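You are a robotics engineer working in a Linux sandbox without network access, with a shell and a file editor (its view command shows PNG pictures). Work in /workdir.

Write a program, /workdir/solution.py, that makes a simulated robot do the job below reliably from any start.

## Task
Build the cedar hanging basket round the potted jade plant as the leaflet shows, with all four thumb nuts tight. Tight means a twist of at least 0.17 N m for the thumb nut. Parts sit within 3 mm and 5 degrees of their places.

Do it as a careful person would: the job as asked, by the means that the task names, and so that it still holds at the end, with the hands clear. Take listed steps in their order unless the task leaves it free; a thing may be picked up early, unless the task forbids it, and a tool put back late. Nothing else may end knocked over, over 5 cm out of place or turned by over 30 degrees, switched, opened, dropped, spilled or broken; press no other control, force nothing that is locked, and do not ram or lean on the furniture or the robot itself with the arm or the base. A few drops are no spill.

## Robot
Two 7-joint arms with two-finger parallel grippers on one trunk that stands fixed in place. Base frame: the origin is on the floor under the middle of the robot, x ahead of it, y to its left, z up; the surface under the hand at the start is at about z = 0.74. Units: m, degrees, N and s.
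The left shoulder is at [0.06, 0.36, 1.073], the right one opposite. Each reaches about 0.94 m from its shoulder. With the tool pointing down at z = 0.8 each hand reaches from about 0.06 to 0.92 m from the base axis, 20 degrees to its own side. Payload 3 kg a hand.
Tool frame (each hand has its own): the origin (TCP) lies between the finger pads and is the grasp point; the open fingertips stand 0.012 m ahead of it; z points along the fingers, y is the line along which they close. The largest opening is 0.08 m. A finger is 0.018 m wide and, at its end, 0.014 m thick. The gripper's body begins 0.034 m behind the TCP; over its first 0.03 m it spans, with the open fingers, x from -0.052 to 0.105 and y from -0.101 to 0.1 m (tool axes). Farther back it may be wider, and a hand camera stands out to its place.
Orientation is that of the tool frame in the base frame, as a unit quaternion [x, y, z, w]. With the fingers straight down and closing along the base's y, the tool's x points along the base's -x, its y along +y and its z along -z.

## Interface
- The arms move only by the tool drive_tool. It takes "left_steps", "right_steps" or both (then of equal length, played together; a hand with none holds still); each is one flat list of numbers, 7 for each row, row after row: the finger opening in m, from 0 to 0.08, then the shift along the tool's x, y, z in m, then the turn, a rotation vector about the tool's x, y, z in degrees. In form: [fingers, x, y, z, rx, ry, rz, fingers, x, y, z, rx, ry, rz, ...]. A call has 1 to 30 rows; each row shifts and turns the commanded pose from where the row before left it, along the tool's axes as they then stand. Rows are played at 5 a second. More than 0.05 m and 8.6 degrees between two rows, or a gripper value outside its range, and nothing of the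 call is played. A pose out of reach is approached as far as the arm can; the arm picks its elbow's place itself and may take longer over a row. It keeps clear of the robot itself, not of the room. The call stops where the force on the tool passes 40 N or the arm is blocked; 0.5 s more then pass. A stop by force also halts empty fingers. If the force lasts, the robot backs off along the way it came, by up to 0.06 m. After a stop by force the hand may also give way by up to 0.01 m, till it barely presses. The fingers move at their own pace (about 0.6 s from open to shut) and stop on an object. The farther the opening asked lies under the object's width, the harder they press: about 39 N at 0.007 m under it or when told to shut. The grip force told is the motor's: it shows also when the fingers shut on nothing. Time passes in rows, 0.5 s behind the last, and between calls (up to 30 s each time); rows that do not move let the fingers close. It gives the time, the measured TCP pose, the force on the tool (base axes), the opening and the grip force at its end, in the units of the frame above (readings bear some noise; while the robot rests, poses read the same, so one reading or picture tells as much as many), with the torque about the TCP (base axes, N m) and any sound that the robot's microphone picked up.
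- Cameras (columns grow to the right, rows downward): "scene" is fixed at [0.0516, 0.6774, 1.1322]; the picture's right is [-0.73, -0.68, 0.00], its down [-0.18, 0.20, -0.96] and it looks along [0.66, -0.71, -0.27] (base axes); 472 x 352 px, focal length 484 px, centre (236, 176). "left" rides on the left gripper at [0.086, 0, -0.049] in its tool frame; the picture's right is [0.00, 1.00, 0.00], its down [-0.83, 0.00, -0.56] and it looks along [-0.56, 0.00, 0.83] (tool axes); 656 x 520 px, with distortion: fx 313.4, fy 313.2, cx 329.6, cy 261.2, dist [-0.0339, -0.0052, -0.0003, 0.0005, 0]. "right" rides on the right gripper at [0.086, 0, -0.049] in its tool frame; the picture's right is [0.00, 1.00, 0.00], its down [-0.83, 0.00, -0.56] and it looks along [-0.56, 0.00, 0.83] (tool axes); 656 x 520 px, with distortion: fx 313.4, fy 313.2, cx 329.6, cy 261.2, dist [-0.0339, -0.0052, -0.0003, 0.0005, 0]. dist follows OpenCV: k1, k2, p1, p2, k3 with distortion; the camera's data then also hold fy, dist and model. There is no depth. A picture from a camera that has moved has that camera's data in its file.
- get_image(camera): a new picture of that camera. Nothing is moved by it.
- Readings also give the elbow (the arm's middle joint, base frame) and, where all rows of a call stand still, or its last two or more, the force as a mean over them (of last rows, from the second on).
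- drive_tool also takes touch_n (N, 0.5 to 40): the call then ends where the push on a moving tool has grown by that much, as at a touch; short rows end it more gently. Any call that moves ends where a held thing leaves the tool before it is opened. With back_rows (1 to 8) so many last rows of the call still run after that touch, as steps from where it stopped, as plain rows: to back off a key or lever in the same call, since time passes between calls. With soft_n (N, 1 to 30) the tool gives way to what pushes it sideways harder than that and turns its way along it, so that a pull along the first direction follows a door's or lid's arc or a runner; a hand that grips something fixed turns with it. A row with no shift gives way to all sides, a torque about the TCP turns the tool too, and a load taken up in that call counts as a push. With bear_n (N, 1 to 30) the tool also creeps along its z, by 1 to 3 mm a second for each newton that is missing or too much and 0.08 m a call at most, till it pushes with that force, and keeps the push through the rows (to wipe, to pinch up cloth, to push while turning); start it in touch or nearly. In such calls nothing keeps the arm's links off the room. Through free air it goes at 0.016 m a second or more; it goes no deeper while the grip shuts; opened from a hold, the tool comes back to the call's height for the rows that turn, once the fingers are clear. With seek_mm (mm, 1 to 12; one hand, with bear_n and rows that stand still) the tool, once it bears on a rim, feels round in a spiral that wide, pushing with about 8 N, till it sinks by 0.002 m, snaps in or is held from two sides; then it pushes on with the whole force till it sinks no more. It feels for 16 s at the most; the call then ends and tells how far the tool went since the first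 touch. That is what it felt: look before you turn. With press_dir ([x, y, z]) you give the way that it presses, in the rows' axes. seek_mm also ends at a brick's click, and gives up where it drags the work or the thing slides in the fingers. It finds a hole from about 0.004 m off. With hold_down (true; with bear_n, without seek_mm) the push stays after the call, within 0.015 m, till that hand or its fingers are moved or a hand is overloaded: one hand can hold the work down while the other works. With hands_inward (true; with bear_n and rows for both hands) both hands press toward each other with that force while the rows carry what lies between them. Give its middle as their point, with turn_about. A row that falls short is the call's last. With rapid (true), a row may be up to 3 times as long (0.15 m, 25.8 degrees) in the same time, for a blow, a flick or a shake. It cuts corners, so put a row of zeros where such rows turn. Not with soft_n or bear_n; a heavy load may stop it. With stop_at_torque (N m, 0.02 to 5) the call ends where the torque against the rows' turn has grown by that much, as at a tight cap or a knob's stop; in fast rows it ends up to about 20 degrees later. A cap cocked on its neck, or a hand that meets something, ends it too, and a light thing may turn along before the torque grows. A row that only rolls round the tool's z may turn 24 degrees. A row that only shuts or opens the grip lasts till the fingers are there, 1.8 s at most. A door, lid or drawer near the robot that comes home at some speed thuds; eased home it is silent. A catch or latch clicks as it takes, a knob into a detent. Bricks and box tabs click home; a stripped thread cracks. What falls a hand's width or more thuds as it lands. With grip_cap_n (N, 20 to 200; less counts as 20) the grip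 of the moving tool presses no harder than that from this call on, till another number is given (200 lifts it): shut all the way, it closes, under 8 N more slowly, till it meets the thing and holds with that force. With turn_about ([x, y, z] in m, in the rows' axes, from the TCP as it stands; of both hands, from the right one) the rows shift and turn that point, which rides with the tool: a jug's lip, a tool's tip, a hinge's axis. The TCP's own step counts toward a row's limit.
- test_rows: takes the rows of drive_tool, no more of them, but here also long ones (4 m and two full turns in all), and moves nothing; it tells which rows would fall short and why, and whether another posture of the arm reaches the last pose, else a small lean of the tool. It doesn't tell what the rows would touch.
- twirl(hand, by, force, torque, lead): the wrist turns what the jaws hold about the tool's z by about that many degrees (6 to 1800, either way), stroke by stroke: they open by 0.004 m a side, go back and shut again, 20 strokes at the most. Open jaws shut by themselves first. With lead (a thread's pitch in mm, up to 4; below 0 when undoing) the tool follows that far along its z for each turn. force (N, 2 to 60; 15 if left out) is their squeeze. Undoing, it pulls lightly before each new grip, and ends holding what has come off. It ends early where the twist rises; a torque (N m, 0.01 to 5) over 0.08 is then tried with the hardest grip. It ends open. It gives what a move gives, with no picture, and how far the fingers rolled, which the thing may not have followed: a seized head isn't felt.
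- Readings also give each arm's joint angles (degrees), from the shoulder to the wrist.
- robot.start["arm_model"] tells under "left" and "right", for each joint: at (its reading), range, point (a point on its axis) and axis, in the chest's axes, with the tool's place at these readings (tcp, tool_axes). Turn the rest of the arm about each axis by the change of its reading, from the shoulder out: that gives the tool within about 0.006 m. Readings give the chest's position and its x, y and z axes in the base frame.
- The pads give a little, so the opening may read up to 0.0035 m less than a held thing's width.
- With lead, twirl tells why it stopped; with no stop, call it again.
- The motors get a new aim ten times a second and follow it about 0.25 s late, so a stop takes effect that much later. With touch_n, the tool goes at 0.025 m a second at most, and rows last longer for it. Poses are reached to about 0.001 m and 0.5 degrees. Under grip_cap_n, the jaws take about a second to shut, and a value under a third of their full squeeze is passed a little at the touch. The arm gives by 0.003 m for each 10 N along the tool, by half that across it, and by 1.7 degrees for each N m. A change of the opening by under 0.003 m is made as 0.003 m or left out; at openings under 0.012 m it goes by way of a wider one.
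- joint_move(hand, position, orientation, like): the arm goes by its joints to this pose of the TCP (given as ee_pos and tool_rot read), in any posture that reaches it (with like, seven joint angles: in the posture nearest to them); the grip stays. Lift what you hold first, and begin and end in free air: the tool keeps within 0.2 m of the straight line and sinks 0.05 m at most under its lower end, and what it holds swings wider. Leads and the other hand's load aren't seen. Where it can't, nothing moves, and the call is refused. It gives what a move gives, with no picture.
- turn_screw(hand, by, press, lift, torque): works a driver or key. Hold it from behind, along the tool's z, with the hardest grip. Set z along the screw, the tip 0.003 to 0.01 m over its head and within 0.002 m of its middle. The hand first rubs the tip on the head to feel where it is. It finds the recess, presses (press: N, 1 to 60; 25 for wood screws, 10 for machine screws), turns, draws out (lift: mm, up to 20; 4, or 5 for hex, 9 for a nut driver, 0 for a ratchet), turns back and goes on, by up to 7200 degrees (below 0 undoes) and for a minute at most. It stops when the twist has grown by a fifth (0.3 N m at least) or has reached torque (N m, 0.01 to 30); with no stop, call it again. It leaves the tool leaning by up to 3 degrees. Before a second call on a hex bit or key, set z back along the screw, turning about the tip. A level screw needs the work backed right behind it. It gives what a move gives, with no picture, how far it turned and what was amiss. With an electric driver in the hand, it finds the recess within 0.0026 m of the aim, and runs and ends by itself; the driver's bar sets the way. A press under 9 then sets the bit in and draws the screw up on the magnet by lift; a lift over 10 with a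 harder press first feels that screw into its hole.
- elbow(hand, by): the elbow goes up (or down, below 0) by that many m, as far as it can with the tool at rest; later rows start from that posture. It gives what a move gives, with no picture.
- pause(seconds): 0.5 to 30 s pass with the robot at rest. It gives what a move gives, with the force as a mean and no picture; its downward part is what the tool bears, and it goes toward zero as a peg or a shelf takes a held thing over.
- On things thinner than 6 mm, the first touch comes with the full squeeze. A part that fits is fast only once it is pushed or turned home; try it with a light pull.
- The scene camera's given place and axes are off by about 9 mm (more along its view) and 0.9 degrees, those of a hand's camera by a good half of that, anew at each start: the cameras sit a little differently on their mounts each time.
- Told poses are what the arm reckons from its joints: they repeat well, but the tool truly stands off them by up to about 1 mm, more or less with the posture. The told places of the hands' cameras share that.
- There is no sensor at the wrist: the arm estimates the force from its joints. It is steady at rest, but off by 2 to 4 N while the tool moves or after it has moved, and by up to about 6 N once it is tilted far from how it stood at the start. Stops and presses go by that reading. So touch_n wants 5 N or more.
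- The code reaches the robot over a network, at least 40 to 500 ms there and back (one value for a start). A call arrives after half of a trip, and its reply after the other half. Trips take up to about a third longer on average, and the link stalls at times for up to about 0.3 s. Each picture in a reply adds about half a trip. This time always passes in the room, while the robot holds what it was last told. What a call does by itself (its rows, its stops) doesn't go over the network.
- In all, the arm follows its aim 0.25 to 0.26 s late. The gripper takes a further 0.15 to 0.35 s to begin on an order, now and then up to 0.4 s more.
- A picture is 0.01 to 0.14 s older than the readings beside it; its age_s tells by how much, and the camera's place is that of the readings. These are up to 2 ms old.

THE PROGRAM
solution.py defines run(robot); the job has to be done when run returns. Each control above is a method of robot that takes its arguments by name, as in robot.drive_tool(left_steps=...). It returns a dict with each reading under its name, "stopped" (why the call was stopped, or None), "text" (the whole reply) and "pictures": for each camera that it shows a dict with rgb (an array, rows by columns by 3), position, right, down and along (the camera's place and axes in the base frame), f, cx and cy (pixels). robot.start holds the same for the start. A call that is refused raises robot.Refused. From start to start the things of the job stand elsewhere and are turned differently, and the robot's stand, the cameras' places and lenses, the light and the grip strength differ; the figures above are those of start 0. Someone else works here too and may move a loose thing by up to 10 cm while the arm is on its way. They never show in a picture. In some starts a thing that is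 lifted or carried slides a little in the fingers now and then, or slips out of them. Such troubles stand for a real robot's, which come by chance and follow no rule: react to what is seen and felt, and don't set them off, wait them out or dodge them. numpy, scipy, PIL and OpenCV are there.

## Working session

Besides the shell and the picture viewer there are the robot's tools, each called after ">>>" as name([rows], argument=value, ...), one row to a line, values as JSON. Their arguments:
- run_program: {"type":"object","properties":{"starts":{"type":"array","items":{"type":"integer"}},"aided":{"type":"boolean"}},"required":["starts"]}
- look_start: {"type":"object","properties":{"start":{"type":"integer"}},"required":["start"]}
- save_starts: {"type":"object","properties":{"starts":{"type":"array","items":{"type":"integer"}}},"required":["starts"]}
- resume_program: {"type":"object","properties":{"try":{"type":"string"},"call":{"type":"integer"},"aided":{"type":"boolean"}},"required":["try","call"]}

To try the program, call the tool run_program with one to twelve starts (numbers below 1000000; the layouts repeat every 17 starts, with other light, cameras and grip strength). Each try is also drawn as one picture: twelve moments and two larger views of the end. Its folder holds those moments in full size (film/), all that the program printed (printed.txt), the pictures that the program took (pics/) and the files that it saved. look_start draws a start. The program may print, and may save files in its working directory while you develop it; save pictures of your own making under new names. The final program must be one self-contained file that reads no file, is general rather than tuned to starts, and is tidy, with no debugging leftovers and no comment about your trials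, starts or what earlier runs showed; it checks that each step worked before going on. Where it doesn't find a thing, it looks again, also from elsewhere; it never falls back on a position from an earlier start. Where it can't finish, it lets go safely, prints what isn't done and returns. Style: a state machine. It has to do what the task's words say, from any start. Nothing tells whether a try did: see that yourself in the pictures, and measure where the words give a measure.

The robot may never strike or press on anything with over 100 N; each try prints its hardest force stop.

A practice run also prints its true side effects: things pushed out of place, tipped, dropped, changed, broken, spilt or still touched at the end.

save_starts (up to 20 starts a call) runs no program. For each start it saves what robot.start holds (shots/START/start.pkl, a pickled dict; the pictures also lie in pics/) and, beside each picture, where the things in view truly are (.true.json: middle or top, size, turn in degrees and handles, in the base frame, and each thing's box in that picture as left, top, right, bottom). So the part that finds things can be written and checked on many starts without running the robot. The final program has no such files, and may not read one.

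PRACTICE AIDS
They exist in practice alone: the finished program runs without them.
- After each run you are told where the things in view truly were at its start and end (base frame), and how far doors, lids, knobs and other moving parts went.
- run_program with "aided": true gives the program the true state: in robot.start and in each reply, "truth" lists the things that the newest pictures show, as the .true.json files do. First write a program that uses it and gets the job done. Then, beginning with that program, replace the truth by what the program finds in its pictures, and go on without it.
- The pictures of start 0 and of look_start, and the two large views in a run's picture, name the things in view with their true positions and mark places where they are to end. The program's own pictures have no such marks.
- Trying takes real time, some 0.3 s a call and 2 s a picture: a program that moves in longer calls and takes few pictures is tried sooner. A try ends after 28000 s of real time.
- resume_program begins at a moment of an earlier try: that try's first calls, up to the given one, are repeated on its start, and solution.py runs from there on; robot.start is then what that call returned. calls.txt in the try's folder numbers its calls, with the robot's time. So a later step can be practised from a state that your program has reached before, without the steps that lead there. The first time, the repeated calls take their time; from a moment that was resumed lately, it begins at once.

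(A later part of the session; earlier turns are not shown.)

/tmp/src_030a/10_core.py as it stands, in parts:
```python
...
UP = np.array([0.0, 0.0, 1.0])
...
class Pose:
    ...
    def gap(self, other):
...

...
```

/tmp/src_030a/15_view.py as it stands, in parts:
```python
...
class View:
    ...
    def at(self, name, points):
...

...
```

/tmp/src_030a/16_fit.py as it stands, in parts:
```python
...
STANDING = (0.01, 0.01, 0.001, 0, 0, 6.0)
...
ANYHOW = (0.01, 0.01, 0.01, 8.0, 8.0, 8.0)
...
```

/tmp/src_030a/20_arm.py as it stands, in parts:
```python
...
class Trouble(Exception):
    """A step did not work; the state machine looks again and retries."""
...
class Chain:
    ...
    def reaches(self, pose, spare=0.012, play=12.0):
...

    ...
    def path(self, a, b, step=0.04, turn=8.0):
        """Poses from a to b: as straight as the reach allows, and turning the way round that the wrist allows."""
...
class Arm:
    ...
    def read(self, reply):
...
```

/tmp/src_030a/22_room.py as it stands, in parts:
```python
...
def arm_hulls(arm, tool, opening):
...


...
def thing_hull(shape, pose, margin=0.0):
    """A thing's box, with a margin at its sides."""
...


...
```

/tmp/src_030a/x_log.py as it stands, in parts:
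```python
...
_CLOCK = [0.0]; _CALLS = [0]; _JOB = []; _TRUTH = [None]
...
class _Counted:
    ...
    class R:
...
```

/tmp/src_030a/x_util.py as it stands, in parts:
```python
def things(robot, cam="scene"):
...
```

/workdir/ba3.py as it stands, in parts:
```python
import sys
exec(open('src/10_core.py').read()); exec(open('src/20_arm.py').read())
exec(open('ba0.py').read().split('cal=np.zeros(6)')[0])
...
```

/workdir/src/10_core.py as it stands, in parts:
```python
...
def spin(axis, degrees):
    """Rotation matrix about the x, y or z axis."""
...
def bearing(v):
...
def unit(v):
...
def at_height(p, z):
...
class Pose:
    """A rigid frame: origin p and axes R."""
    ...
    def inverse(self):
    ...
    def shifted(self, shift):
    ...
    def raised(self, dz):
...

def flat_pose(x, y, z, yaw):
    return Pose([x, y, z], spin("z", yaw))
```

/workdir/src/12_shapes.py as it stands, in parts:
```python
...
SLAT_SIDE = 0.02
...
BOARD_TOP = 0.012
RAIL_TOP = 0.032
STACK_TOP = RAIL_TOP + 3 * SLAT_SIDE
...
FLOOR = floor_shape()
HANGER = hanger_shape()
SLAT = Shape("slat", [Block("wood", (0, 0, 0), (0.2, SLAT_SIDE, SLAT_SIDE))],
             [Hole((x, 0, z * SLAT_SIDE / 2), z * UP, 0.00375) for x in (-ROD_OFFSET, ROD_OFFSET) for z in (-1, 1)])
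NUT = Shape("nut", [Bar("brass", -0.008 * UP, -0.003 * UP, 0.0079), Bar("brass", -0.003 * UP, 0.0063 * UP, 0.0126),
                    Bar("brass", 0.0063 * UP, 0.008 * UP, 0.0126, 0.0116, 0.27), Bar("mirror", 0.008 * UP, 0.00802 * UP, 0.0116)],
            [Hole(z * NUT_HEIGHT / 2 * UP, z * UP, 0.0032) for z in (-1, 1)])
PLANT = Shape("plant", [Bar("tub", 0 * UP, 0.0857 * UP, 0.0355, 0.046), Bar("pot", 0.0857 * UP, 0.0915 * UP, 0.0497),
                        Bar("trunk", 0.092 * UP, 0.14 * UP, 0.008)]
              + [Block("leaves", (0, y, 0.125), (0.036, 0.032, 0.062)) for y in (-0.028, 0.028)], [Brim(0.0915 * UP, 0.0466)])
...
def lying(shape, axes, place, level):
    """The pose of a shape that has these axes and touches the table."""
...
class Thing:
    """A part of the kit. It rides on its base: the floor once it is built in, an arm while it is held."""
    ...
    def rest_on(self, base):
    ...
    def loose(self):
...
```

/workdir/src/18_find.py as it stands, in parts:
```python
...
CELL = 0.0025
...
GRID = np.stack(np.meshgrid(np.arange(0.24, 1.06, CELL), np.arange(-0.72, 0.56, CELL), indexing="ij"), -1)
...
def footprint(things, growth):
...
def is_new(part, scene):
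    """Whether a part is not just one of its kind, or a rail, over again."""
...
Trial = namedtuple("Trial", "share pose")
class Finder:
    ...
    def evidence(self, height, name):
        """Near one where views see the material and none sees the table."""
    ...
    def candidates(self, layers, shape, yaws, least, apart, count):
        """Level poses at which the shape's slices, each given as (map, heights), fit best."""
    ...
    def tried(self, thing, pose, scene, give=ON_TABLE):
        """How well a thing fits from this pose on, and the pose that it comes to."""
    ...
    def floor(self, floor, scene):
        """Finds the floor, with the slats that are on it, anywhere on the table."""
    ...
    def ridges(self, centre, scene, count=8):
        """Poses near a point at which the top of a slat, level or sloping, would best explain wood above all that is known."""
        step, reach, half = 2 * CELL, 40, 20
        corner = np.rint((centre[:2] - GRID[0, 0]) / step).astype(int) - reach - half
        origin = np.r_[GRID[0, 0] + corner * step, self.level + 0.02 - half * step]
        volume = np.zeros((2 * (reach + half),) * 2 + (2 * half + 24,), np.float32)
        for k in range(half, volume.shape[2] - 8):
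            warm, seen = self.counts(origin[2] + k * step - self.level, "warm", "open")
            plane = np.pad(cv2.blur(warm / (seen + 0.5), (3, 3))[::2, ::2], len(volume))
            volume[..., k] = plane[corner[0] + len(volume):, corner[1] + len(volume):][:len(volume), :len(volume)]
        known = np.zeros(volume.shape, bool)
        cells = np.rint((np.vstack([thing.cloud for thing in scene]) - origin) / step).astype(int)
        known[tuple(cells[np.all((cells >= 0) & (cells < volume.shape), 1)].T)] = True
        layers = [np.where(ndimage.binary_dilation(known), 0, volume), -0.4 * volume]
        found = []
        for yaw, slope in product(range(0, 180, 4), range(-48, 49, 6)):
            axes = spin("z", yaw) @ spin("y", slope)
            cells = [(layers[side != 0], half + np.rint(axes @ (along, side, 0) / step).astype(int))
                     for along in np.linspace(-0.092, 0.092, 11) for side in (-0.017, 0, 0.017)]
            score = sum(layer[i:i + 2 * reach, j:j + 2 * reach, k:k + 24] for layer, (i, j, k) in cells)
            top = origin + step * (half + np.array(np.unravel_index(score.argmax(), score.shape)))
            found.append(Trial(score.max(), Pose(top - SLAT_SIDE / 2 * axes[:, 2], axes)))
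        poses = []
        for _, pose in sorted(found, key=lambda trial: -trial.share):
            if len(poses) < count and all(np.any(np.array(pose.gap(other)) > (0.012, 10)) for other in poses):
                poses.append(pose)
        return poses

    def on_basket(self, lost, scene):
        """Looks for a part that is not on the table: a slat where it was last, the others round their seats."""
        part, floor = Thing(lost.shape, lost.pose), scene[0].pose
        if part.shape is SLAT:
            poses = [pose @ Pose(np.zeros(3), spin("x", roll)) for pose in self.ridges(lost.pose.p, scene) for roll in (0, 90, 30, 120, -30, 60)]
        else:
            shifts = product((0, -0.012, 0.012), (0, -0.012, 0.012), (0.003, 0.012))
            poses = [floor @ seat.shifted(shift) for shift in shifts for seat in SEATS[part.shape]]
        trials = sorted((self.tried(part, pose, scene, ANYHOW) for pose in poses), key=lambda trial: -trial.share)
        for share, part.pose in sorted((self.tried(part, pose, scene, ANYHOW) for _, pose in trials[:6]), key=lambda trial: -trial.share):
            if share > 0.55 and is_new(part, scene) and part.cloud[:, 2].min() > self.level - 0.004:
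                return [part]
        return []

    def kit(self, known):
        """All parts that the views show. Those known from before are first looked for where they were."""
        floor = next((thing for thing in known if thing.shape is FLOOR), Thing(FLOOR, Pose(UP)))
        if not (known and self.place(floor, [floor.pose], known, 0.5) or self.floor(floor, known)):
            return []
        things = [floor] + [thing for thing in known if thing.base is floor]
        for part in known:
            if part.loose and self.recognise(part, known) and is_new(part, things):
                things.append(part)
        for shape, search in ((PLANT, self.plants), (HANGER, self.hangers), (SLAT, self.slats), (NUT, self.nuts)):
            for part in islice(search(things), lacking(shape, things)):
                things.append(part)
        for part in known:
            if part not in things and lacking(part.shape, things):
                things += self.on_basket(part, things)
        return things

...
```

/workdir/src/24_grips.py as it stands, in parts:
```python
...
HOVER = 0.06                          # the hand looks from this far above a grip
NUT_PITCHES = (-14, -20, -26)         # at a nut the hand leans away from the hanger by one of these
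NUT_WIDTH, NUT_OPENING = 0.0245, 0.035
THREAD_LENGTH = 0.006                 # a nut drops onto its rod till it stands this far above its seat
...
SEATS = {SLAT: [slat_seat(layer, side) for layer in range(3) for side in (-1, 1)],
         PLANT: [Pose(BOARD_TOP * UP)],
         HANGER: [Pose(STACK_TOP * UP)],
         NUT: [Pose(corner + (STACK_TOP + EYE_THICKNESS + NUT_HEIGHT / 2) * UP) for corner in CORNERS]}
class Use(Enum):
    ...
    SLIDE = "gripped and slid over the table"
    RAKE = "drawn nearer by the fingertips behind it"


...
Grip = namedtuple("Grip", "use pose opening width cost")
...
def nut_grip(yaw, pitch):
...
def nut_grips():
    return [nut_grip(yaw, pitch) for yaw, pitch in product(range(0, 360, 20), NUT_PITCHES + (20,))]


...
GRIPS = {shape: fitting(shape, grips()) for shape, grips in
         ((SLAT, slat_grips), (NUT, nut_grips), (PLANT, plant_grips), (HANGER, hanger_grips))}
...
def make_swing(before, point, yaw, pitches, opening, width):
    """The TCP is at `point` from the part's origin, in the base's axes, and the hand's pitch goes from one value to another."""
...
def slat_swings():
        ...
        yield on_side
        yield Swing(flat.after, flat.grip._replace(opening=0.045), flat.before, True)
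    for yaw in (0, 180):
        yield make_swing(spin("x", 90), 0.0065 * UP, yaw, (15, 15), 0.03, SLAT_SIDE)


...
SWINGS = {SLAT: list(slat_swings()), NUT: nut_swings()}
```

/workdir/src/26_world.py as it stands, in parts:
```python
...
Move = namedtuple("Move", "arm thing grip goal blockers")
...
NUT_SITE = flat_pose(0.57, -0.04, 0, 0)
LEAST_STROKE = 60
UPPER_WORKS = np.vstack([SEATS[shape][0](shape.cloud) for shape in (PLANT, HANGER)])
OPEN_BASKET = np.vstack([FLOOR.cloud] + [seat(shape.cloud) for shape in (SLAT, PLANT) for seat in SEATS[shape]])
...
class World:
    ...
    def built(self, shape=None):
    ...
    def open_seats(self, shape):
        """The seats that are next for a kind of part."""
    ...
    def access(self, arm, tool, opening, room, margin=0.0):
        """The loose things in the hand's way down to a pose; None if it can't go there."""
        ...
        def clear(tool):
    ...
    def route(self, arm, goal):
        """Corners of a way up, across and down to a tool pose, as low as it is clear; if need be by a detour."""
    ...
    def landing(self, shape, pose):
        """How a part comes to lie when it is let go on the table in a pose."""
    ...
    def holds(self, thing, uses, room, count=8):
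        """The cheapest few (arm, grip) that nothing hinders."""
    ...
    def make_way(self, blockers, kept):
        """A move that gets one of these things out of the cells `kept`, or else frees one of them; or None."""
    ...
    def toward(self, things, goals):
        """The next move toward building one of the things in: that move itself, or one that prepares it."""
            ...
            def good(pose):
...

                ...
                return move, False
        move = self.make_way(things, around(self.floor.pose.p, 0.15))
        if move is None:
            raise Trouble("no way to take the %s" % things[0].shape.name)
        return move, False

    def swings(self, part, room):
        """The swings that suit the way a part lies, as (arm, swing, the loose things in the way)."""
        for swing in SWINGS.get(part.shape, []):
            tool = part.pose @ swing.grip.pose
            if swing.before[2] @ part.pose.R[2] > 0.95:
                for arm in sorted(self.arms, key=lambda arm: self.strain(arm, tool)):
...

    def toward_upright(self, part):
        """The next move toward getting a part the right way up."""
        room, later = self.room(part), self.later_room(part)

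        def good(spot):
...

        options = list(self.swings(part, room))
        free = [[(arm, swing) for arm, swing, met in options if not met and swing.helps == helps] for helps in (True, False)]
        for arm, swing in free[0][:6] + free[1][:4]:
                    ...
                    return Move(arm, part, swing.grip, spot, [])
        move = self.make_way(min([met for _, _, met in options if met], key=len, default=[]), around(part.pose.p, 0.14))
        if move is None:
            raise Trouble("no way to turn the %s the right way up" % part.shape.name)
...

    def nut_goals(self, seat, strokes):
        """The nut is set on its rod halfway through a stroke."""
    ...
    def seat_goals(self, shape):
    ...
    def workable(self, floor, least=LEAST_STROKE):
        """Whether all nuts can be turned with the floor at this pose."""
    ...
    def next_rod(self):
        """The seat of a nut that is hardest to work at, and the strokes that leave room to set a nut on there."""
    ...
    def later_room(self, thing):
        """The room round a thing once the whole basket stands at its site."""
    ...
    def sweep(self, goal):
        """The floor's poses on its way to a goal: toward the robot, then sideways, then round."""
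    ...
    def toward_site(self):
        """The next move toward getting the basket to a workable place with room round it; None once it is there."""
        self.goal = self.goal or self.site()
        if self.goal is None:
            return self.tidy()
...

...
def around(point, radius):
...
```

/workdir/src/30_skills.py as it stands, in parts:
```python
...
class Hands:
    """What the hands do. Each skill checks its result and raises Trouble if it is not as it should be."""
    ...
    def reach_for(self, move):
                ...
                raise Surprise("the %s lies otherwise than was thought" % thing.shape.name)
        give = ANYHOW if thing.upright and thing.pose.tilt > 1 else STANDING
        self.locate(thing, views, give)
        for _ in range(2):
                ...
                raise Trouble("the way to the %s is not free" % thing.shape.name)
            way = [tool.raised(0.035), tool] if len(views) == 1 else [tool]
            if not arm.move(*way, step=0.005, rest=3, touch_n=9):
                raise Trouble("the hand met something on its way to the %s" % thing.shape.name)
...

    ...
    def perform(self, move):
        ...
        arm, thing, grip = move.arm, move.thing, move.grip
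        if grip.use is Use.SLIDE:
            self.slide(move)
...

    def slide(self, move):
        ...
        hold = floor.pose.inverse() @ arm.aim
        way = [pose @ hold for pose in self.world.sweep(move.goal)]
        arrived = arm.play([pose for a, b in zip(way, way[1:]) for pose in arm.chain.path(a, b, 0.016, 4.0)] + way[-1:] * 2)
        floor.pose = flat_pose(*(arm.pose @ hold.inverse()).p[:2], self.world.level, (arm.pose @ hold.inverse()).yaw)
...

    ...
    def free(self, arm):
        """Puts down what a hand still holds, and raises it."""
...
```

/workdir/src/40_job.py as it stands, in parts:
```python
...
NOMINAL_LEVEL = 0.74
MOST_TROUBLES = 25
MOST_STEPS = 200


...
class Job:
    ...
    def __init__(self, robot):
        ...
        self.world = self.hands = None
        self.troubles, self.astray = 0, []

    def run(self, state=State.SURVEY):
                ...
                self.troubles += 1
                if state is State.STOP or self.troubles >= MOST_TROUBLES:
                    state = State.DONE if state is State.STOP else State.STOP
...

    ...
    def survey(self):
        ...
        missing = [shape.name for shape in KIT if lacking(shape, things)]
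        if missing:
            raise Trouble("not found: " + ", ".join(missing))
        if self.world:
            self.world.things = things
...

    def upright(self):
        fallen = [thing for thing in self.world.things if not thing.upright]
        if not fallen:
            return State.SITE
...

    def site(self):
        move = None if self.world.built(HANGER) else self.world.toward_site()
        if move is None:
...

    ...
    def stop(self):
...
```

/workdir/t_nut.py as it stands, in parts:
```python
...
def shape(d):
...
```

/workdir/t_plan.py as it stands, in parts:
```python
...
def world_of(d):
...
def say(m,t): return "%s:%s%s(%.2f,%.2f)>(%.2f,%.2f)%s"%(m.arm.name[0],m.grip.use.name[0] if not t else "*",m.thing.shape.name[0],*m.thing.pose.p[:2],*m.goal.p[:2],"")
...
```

```bash
cd /workdir; python3 - <<'E'
import sys,re; sys.path.insert(0,'/tmp'); from ed import sub
f='src/18_find.py'
s=open(f).read()
a=s.index('    def on_basket(self'); b=s.index('    def kit(self')
s=s[:a]+'''    def perches(self, lost, scene):
        """Poses in which a part that is not on the table may have come to rest."""
        if lost.shape is SLAT:
            return [pose @ Pose(np.zeros(3), spin("x", roll)) for pose in self.ridges(lost.pose.p, scene) for roll in range(-30, 121, 30)]
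        if lost.shape is NUT:
            return [pose.raised(z) for z in (BOARD_TOP, SLAT_SIDE, RAIL_TOP, STACK_TOP - SLAT_SIDE, STACK_TOP, STACK_TOP + 0.009)
                    for pose in self.candidates([(self.evidence(z + 0.012, "brass"), (-1, 1))], NUT, [0.0], 0.3, 0.012, 5)]
        seat = scene[0].pose @ SEATS[lost.shape][0]
        return [Pose(at_height(place, seat.p[2]) + shift, seat.R) for place in (seat.p, lost.pose.p)
                for shift in product((0, -0.012, 0.012), (0, -0.012, 0.012), (0.003, 0.013))]

    def perched(self, lost, scene):
        """A lost part that lies or leans on something, if the views show one."""
        trials = [Trial(0.0, pose) for pose in self.perches(lost, scene)]
        for keep in (6, 3, 1):
            trials = [self.tried(Thing(lost.shape, pose), pose, scene, ANYHOW) for _, pose in trials]
            trials = sorted((trial for trial in trials if is_new(Thing(lost.shape, trial.pose), scene)), key=lambda trial: -trial.share)[:keep]
        return [Thing(lost.shape, pose) for share, pose in trials if share > 0.55 and pose(lost.shape.cloud)[:, 2].min() > self.level - 0.004]

'''+s[b:]
s=s.replace('things += self.on_basket(part, things)','things += self.perched(part, things)')
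s=s.replace('''            if len(poses) < count and all(np.any(np.array(pose.gap(other)) > (0.012, 10)) for other in poses):''','''            if len(poses) < count and all(pose.gap(other)[0] > 0.015 or abs(pose.R[:, 0] @ other.R[:, 0]) < 0.975 for other in poses):''')
open(f,'w').write(s)

f='src/26_world.py'
sub(f,'''        move = self.make_way(things, around(self.floor.pose.p, 0.15))
        if move is None:''','''        move = self.make_way(things, around(self.floor.pose.p, 0.15))
        move = move or self.tug(lambda: any(self.holds(thing, (Use.BUILD, Use.CARRY), self.room(thing), 1) for thing in things))
        if move is None:''')
sub(f,'''    def swings(self, part, room):
        """The swings that suit the way a part lies, as (arm, swing, the loose things in the way)."""
        for swing in SWINGS.get(part.shape, []):
            tool = part.pose @ swing.grip.pose
            if swing.before[2] @ part.pose.R[2] > 0.95:''','''    def tug(self, freed):
        """A move that draws the basket away by one of its rods, so far that freed() holds; or None."""
        start, whole, others = self.floor.pose, self.room(), self.room(self.floor, *self.built())
        for length, seat in product((0.05, 0.08, 0.11, 0.14), SEATS[NUT]):
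            way = [start.shifted(part * length * unit(start.R @ at_height(seat.p, 0))) for part in (0.5, 1)]
            if not others.clear([hull for pose in way for hull in thing_hull(FLOOR, pose, 0.002)]):
                continue
            self.floor.pose = way[-1]
            helps = freed() and (not self.built(HANGER) or self.workable(way[-1], LEAST_STROKE - 15))
            self.floor.pose = start
            width = NUT_WIDTH if seat not in self.open_seats(NUT) else ROD_WIDTH
            for arm, turn, pitch in product(self.arms, (0, 20, -20, 40, -40), NUT_PITCHES) if helps else []:
                grip = Grip(Use.TUG, Pose(seat.p) @ nut_grip(bearing(-seat.p) + turn, pitch).pose, NUT_OPENING, width, 0.0)
                if (arm.chain.reaches(start @ grip.pose) and whole.clear(arm_hulls(arm, start @ grip.pose, grip.opening)[1:])
                        and all(self.access(arm, pose @ grip.pose, grip.opening, others) == [] for pose in way)):
                    return Move(arm, self.floor, grip, way[-1], [])
        return None

    # ------------------------------------------------------------ parts that have fallen

    def perched(self, part):
        """Whether a part is a slat that lies or leans on something."""
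        on_end = abs(part.pose.R[2, 0]) > 0.99 and part.pose.p[2] < self.level + 0.105
        return part.loose and part.shape is SLAT and part.pose.p[2] > self.level + 0.0135 and not on_end

    def lay_flat(self, slat):
        """A move that lays a slat on the bare table, with that face up that is uppermost now; or None."""
        pose = slat.pose
        roll = max((Pose(np.zeros(3), spin("x", angle)) for angle in range(0, 360, 90)), key=lambda roll: (pose @ roll).R[2, 2])
        slat.pose = pose @ roll
        move = self.shift(slat, False) if slat.pose.tilt < 60 else None
        slat.pose = pose
        return move and move._replace(grip=move.grip._replace(use=Use.CARRY, pose=roll @ move.grip.pose), goal=move.goal @ roll.inverse())

    def swings(self, part, room):
        """The swings that suit the way a part lies, as (arm, swing, the loose things in the way)."""
        for swing in SWINGS.get(part.shape, []):
            tool = part.pose @ swing.grip.pose
            if swing.before[2] @ part.pose.R[2] > (0.75 if part.shape is SLAT else 0.95):''')
sub(f,'''        """The next move toward getting a part the right way up."""
        room, later = self.room(part), self.later_room(part)
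''','''        """The next move toward getting a part to lie on the table the right way up."""
        room, later = self.room(part), self.later_room(part)
        move = self.perched(part) and self.lay_flat(part)
        if move:
            return move
''')
sub(f,'''        move = self.make_way(min([met for _, _, met in options if met], key=len, default=[]), around(part.pose.p, 0.14))
        if move is None:''','''        move = self.lay_flat(part) if part.shape is SLAT and not self.perched(part) else None
        move = move or self.make_way(min([met for _, _, met in options if met], key=len, default=[]), around(part.pose.p, 0.14))
        move = move or self.tug(lambda: any(not met for _, _, met in self.swings(part, self.room(part))))
        if move is None:''')
f='src/24_grips.py'
sub(f,'''    for yaw in (0, 180):
        yield make_swing(spin("x", 90), 0.0065 * UP, yaw, (15, 15), 0.03, SLAT_SIDE)
''','')
sub(f,'''NUT_WIDTH, NUT_OPENING = 0.0245, 0.035''','''NUT_WIDTH, NUT_OPENING, ROD_WIDTH = 0.0245, 0.035, 0.0055''')
sub(f,'''    RAKE = "drawn''','''    TUG = "gripped by a rod and drawn over the table"
    RAKE = "drawn''')
sub(f,'NUT_PITCHES + (20,))','NUT_PITCHES + (20, 45))')
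f='src/30_skills.py'
sub(f,'if grip.use is Use.SLIDE:','if grip.use in (Use.SLIDE, Use.TUG):')
sub(f,'''        way = [pose @ hold for pose in self.world.sweep(move.goal)]
''','''        way = [pose @ hold for pose in (self.world.sweep(move.goal) if move.grip.use is Use.SLIDE else (floor.pose, move.goal))]
''')
sub(f,'''            way = [tool.raised(0.035), tool] if len(views) == 1 else [tool]
''','''            way = [tool.shifted(0.035 * unit(UP - tool.R[2, 1] * tool.R[:, 1])), tool] if len(views) == 1 else [tool]
''')
sub(f,'''        give = ANYHOW if thing.upright and thing.pose.tilt > 1 else STANDING
''','''        give = ANYHOW if thing.upright and thing.pose.tilt > 1 or self.world.perched(thing) else STANDING
''')
f='src/40_job.py'
sub(f,'''        fallen = [thing for thing in self.world.things if not thing.upright]
''','''        fallen = list(filter(self.world.perched, self.world.things)) or [thing for thing in self.world.things if not thing.upright]
''')
E
python3 t_perch.py 029_start10 42; python3 - <<'E'
import sys; sys.path.insert(0,'/workdir')
from dev import *
print({s.name:[sum(g.use is u for g in G) for u in Use] for s,G in GRIPS.items()})
E
```

```text
time 18.6 {}
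slat [ 0.5022 -0.0599  0.7811] -1 1 (array([ 0.,  0., -1.]), 179.0, 0)
{'slat': [4, 68, 0, 0, 42], 'nut': [54, 36, 0, 0, 0], 'plant': [2, 0, 0, 0, 0], 'hanger': [6, 28, 0, 0, 0]}
```

```bash
cd /workdir; python3 - <<'E'
import sys,re; sys.path.insert(0,'/tmp'); from ed import sub
f='src/26_world.py'
s=open(f).read()
a=s.index('    def lay_flat(self'); b=s.index('    def swings(self')
s=s[:a]+'''    def lay_flat(self, slat, good):
        """A move that lays a slat on a good spot of the table, with that face up that is uppermost now; or None."""
        pose = slat.pose @ rolled(180 * (slat.pose.R[2, 1:].sum() < 0))
        roll = rolled(-90 * (pose.R[2, 1] > pose.R[2, 2]))
        slat.pose = pose @ roll
        move = self.shift(slat, False, lambda spot: good(spot @ roll.inverse())) if slat.pose.tilt < 60 else None
        slat.pose = pose
        return move and move._replace(grip=move.grip._replace(use=Use.CARRY, pose=roll @ move.grip.pose), goal=move.goal @ roll.inverse())

'''+s[b:]
open(f,'w').write(s)
sub(f,'''        move = self.perched(part) and self.lay_flat(part)
        if move:
            return move
''','')
sub(f,'''        options = list(self.swings(part, room))
''','''        move = self.perched(part) and self.lay_flat(part, good)
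        if move:
            return move
        options = list(self.swings(part, room))
''')
sub(f,'self.lay_flat(part) if part.shape','self.lay_flat(part, good) if part.shape')
sub(f,'(not self.built(HANGER) or self.workable(way[-1], LEAST_STROKE - 15))','(not self.built() or self.workable(way[-1], SHORT_STROKE))')
sub(f,'LEAST_STROKE = 60\n','LEAST_STROKE, SHORT_STROKE = 60, 45\n')
sub(f,'''        self.goal = self.goal or self.site()
''','''        if self.built(PLANT):
            return None if self.workable(self.floor.pose, SHORT_STROKE) else self.tug(lambda: True)
        self.goal = self.goal or self.site()
''')
sub('src/10_core.py','''def flat_pose(''','''def rolled(degrees):
    return Pose(np.zeros(3), spin("x", degrees))


def flat_pose(''')
sub('src/18_find.py','pose @ Pose(np.zeros(3), spin("x", roll)) for','pose @ rolled(roll) for')
f='src/40_job.py'
sub(f,'None if self.world.built(HANGER) else self.world.toward_site()','self.world.toward_site()')
sub(f,'MOST_TROUBLES = 25\n','MOST_TROUBLES = 25\nMOST_SEARCHES = 5\n')
sub(f,'self.troubles, self.astray = 0, []','self.troubles, self.searches, self.astray = 0, 0, []')
sub(f,'''        if missing:
            raise Trouble("not found: " + ", ".join(missing))
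''','''        self.searches = self.searches + 1 if missing else 0
        if missing:
            raise Trouble("not found: " + ", ".join(missing))
''')
sub(f,'self.troubles >= MOST_TROUBLES:','self.troubles >= MOST_TROUBLES or self.searches >= MOST_SEARCHES:')
E
cat t_rec.py; cat mk.sh res.sh lg.sh; cat src/x_e3.py
```

```text
# recognise() on the close views of earlier runs: does it ever change its mind wrongly?
from dev import *
import time
for d in sorted(sum([glob.glob("runs/%s*"%a) for a in sys.argv[1:]],[])):
    L=open(d+"/log.txt").read(); n=0; out=[]; t0=time.time(); sh=defaultdict(list) if 0 else {}
    for m in re.finditer(r"look (\d+) \w+\n *[\d.]+ +fit (nut|slat|plant|hanger) \[\d+\] ([\d.]+)/(\d+)",L):
        v=load_view(d+"/v%03d.pkl"%int(m[1])); 
        c=[t for t in v.world if t.shape.name==m[2] and t.loose and t not in v.load]
        if not c: continue
        t=min(c,key=lambda t:np.linalg.norm((t.pose.p-v.tool.p)[:2]))
        if np.linalg.norm((t.pose.p-v.tool.p)[:2])>0.1 or t.cloud[:,2].min()>0.745 or v.tool.p[2]-t.cloud[:,2].max()<0.03: continue
        p=t.pose; ok=Finder([v],0.74).recognise(t,v.world,0.45); n+=1; g=p.gap(t.pose)
        if not ok or g[0]>0.005 or g[1]>3 or t.pose.tilt>0.5: out.append("v%s %s %s %.0fmm %.0fdeg tilt%.0f (%s/%s)"%(m[1],m[2],ok,g[0]*1000,g[1],t.pose.tilt,m[3],m[4]))
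    print(d,n,"%.0fs"%(time.time()-t0),out)
#!/bin/bash
# usage: mk.sh [extra files]   dev build with logging
cd /workdir; cat src/[0-9]*.py src/x_log.py "$@" > solution.py; python3 -m py_compile solution.py
#!/bin/bash
# res.sh RUN CALL [extra files]: build for resuming
f=$(ls /workdir/runs/$1*/s$(printf %04d $2).pkl); echo "RESUME = \"$f\"" > /tmp/x_res.py; shift; shift; ./mk.sh /tmp/x_res.py "$@"; echo $f
#!/bin/bash
# lg.sh RUN [from-time to-time] [-v]: condensed log
d=$(ls -d runs/$1 runs/$1* 2>/dev/null | head -1); a=${2:-0}; b=${3:-99999}
if [ "$4" == "-v" ]; then awk -v a=$a -v b=$b '$1>=a && $1<=b' $d/log.txt | cut -c1-210; 
elif [ "$4" == "-f" ]; then awk -v a=$a -v b=$b '$1>=a && $1<=b' $d/log.txt | awk '!($2=="." && $0 !~ /STOP/) && $2!="look"' | sed 's/  */ /g' | cut -c1-210;
else awk -v a=$a -v b=$b '$1>=a && $1<=b' $d/log.txt | grep -E "TROUBLE|PERFORM|BUILD_IN|START_NUT|TIGHTEN|STOP|END|STATE (survey|recover|check)|-> line" | sed 's/  */ /g' | cut -c1-230; fi
def run(robot):
    job = Job(robot); _JOB.append(job); L, R = job.arms
    R.go(Pose([0.55, -0.2, 1.12], DOWN))
    L.go(Pose([0.5, 0.2, 1.25], DOWN))
    R.go(Pose([0.62, -0.36, 1.0], DOWN))
    for yaw, pitch in ((-130, -45), (-95, -45)):
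        L.go(Pose([0.5, 0.15, 1.25], tool_axes(yaw, 0)))
        L.go(Pose([0.5, 0.15, 1.25], tool_axes(yaw, pitch))); L.look()
    L.go(Pose([0.5, 0.15, 1.25], tool_axes(-95, 0))); L.go(Pose([0.6, 0.36, 1.1], DOWN))
    R.go(Pose([0.5, -0.2, 1.25], DOWN))
    R.go(Pose([0.5, -0.15, 1.25], tool_axes(130, 0))); R.go(Pose([0.5, -0.15, 1.25], tool_axes(130, -45))); R.look()
    R.go(Pose([0.5, -0.15, 1.25], tool_axes(130, 0))); R.go(Pose([0.5, -0.15, 1.25], DOWN))
    R.go(Pose([0.5, -0.3, 1.25], tool_axes(-100, 0))); R.go(Pose([0.5, -0.3, 1.25], tool_axes(-110, -45))); R.look()
```

```bash
cd /workdir; cat > t_near.py <<'E'
from t_plan import *
rng=np.random.default_rng(int(sys.argv[2])); kind=sys.argv[1]
D=sorted(glob.glob("runs/014*"))
def advance(W,stop):
    for n in range(45):
        if stop(W): return
        shape=next((s for s in (SLAT,PLANT,HANGER,NUT) if W.loose(s)),None); final=False
        m=None if W.built() else W.toward_site()
        if m:
            if m.thing is W.floor: W.goal=None
        elif shape is NUT: m,final=W.toward(W.loose(NUT),W.nut_goals(*W.next_rod()))
        else: m,final=W.toward(W.loose(shape),W.seat_goals(shape))
        m.thing.pose=m.goal
        if final: m.thing.rest_on(W.floor)
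bad=0;N=0
for d in D:
    W=world_of(d); shape={"nut":NUT,"slat":SLAT}[kind]; k=rng.integers(4 if shape is NUT else 6)
    advance(W,lambda W:(len(W.built(NUT))==k and W.built(HANGER)) if shape is NUT else (len(W.built(SLAT))==k and W.floor.pose.p[0]<0.62))
    saved=[(t,t.base,t.place) for t in W.things]; part=W.loose(shape)[0]
    for trial in range(int(sys.argv[3])):
        for t,b,p in saved: t.base,t.place=b,p
        while True:
            p=W.floor.pose(np.r_[rng.uniform(-.19,.19,2),0]); yaw=rng.uniform(0,360) if shape is NUT or rng.random()<.4 else W.floor.pose.yaw+90*rng.integers(2)+rng.normal()*8
            ax=spin("y",rng.choice([0,0,67,90,180])) if shape is NUT else spin("x",rng.choice([0,90]))
            part.pose=lying(shape,spin("z",yaw)@ax,p,W.level)
            if np.abs(W.floor.pose.inverse()(part.cloud)[:,:2]).max(1).min()>0.1 and not (footprint([part],0.002)&footprint([t for t in W.things if t.loose and t is not part],0)).any() and W.free[tuple(np.rint((p[:2]-GRID[0,0])/CELL).astype(int))]: break
        q=part.pose.p-W.floor.pose.p; out=["k%d floor(%.2f,%.2f) at(%.2f,%.2f) yaw %.0f tilt %.0f:"%(k,*W.floor.pose.p[:2],*q[:2],part.pose.yaw,part.pose.tilt)]; t0=time.time(); N+=1
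        try:
            for n in range(9):
                final=False
                if not part.upright: m=W.toward_upright(part)
                elif shape is NUT: m,final=W.toward([part],W.nut_goals(*W.next_rod()))
                else: m,final=W.toward([part],W.seat_goals(shape))
                out.append(say(m,final))
                for a in W.arms: a.pose=a.parking; a.opening=a.width=m.grip.opening
                W.route(m.arm,(m.thing.pose@m.grip.pose).raised(HOVER))
                m.thing.pose=m.goal if m.thing is W.floor or final else W.landing(m.thing.shape,m.goal)
                if final: break
            else: raise Trouble("loop")
            if "-v" in sys.argv: print(*out,"%.0fs"%(time.time()-t0))
        except Trouble as e: bad+=1; print("FAIL",*out,e,"%.0fs"%(time.time()-t0))
print(bad,"of",N)
E
(timeout 560 python3 -u t_near.py nut 1 5 -v > /tmp/n1.txt 2>&1 &  timeout 560 python3 -u t_near.py slat 1 5 -v > /tmp/s1.txt 2>&1; wait); grep -c . /tmp/n1.txt /tmp/s1.txt; grep -E "FAIL|Tf| of |Error|line" /tmp/n1.txt /tmp/s1.txt | cut -c5-250
```

```text
/tmp/n1.txt:46
/tmp/s1.txt:46
/n1.txt:k1 floor(0.51,-0.12) at(-0.12,-0.18) yaw -18 tilt 67: r:Tf(0.51,-0.12)>(0.55,-0.15) r:Cn(0.39,-0.30)>(0.39,-0.30) r:*n(0.39,-0.30)>(0.62,-0.07) 1s
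/n1.txt:k1 floor(0.51,-0.14) at(-0.12,-0.11) yaw -65 tilt 67: l:Tf(0.51,-0.14)>(0.54,-0.10) r:Cn(0.39,-0.25)>(0.39,-0.21) l:*n(0.39,-0.21)>(0.61,-0.02) 1s
/n1.txt:k1 floor(0.51,-0.08) at(0.03,0.15) yaw -148 tilt 67: l:Tf(0.51,-0.08)>(0.47,-0.12) r:Cn(0.54,0.07)>(0.51,0.09) r:Cn(0.51,0.09)>(0.51,0.09) r:*n(0.51,0.09)>(0.55,-0.04) 2s
/n1.txt:k3 floor(0.55,-0.12) at(-0.06,-0.12) yaw -164 tilt 90: l:Tf(0.55,-0.12)>(0.61,-0.06) r:Cn(0.49,-0.24)>(0.48,-0.21) l:Cn(0.48,-0.21)>(0.39,-0.24) r:*n(0.39,-0.24)>(0.53,-0.14) 1s
/n1.txt:k0 floor(0.53,-0.04) at(0.05,-0.14) yaw 152 tilt 90: l:Tf(0.53,-0.04)>(0.49,-0.00) r:Cn(0.58,-0.18)>(0.48,-0.21) r:Cn(0.48,-0.21)>(0.48,-0.21) r:*n(0.48,-0.21)>(0.57,-0.08) 2s
/n1.txt:k0 floor(0.53,-0.04) at(0.15,-0.05) yaw 73 tilt 67: l:Tf(0.53,-0.04)>(0.47,0.02) l:Cn(0.68,-0.09)>(0.69,-0.03) l:*n(0.69,-0.03)>(0.55,0.10) 1s
/n1.txt:k0 floor(0.53,-0.04) at(-0.16,0.04) yaw -112 tilt 90: r:Tf(0.53,-0.04)>(0.57,-0.08) l:Cn(0.37,-0.00)>(0.39,-0.00) r:*n(0.39,-0.00)>(0.65,-0.16) 1s
/n1.txt:k0 floor(0.53,-0.04) at(0.16,0.00) yaw 176 tilt 67: l:Tf(0.53,-0.04)>(0.49,-0.00) r:Cn(0.69,-0.04)>(0.72,-0.09) r:Cn(0.72,-0.09)>(0.66,-0.09) r:*n(0.66,-0.09)>(0.57,-0.08) 2s
/n1.txt:k3 floor(0.51,-0.14) at(0.15,0.11) yaw 6 tilt 90: r:Tf(0.51,-0.14)>(0.55,-0.18) l:Cn(0.66,-0.03)>(0.66,-0.00) l:Cn(0.66,-0.00)>(0.66,-0.00) r:*n(0.66,-0.00)>(0.47,-0.26) 1s
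/n1.txt:k3 floor(0.51,-0.14) at(0.12,-0.04) yaw -133 tilt 67: l:Tf(0.51,-0.14)>(0.43,-0.06) r:Cn(0.63,-0.18)>(0.63,-0.18) r:Cn(0.63,-0.18)>(0.60,-0.15) r:*n(0.60,-0.15)>(0.35,-0.14) 1s
/n1.txt:k3 floor(0.51,-0.08) at(0.17,0.02) yaw -17 tilt 67: l:Tf(0.51,-0.08)>(0.47,-0.04) r:Cn(0.68,-0.06)>(0.69,-0.06) r:*n(0.69,-0.06)>(0.39,-0.12) 1s
/n1.txt:k3 floor(0.51,-0.08) at(0.07,-0.11) yaw -56 tilt 0: l:Tf(0.51,-0.08)>(0.55,-0.04) r:*n(0.58,-0.19)>(0.47,-0.12) 3s
/n1.txt:k0 floor(0.53,-0.14) at(0.15,-0.09) yaw -93 tilt 67: l:Tf(0.53,-0.14)>(0.50,-0.10) r:Cn(0.68,-0.23)>(0.69,-0.24) r:*n(0.69,-0.24)>(0.57,-0.19) 1s
/n1.txt:k0 floor(0.53,-0.14) at(0.18,0.02) yaw 155 tilt 90: l:Tf(0.53,-0.14)>(0.50,-0.10) r:Cn(0.71,-0.12)>(0.72,-0.12) l:Cn(0.72,-0.12)>(0.66,-0.03) l:Bn(0.66,-0.03)>(0.57,0.06) r:*n(0.57,0.06)>(0.57,-0.19) 4s
/n1.txt:k0 floor(0.53,-0.14) at(0.14,0.06) yaw 139 tilt 0: l:Tf(0.53,-0.14)>(0.50,-0.10) r:Cn(0.67,-0.08)>(0.69,-0.09) r:*n(0.69,-0.09)>(0.57,-0.19) 5s
/n1.txt:k0 floor(0.53,-0.14) at(-0.15,-0.00) yaw 114 tilt 90: l:Tf(0.53,-0.14)>(0.57,-0.11) r:Cn(0.38,-0.14)>(0.39,-0.18) r:*n(0.39,-0.18)>(0.64,-0.19) 1s
/n1.txt:0 of 45
/s1.txt:k2 floor(0.51,-0.12) at(0.18,0.02) yaw -91 tilt 0: r:Tf(0.51,-0.12)>(0.55,-0.15) l:Cs(0.69,-0.10)>(0.69,0.03) l:*s(0.69,0.03)>(0.54,-0.07) 2s
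/s1.txt:k4 floor(0.51,-0.14) at(-0.04,0.17) yaw 2 tilt 0: r:Tf(0.51,-0.14)>(0.55,-0.17) r:*s(0.47,0.03)>(0.47,-0.18) 2s
/s1.txt:k4 floor(0.51,-0.08) at(0.04,-0.17) yaw -168 tilt 0: l:Tf(0.51,-0.08)>(0.47,-0.04) r:Cs(0.55,-0.25)>(0.60,-0.24) r:*s(0.60,-0.24)>(0.55,-0.04) 2s
/s1.txt:k5 floor(0.51,-0.14) at(0.04,0.14) yaw 4 tilt 0: l:Rs(0.55,-0.00)>(0.54,0.03) l:Tf(0.51,-0.14)>(0.47,-0.10) l:Cs(0.54,0.03)>(0.63,0.06) l:*s(0.63,0.06)>(0.39,-0.10) 6s
/s1.txt:0 of 45
```

```bash
cd /workdir; cat > src/x_drop.py <<'E'


# development only: forces drops, skips the tightening
_RNG = []; _DUE = [None]
DROP_P = {"slat": 0.35, "nut": 0.45, "plant": 0.5, "hanger": 0.5}
_take = Hands.take
def _take2(self, move):
    if not _RNG: _RNG.append(np.random.default_rng(int(1e4 * abs(self.world.things[3].pose.p[0])) + _CALLS[0]))
    _DUE[0] = None; _take(self, move)
    if _RNG[0].random() < DROP_P[move.thing.shape.name]:
        _DUE[0] = _CLOCK[0] + _RNG[0].uniform(1.5, 12.5)
Hands.take = _take2
_getattr = _Counted.__getattr__
def _getattr2(self, name):
    call = _getattr(self, name)
    if name != "drive_tool": return call
    def drive(**k):
        key = next(x for x in k if x.endswith("_steps")); arm = next(a for a in _JOB[0].arms if key.startswith(a.name))
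        rows = np.array(k[key]).reshape(-1, 7)
        if not (_DUE[0] and arm.load): return call(**k)
        i = max(0, int((_DUE[0] - _CLOCK[0]) / 0.2))
        if i >= len(rows) or rows[:, 0].max() > 0: return call(**k)
        _DUE[0] = None; rows = rows[:i + 3]; rows[i:, 0] = arm.width + 0.006
        call(**{key: [float(v) for v in rows.ravel()]})
        r = dict(call(**{key: [0.0] * 14})); r["stopped"] = "FORCED drop"
        return r
    return drive
_Counted.__getattr__ = _getattr2
Hands.tighten = lambda self, nut: self.world.tight.append(nut)
MOST_SEARCHES = 2
E
./mk.sh src/x_drop.py; cp -r src /tmp/src_030
```

```text
(no output)
```

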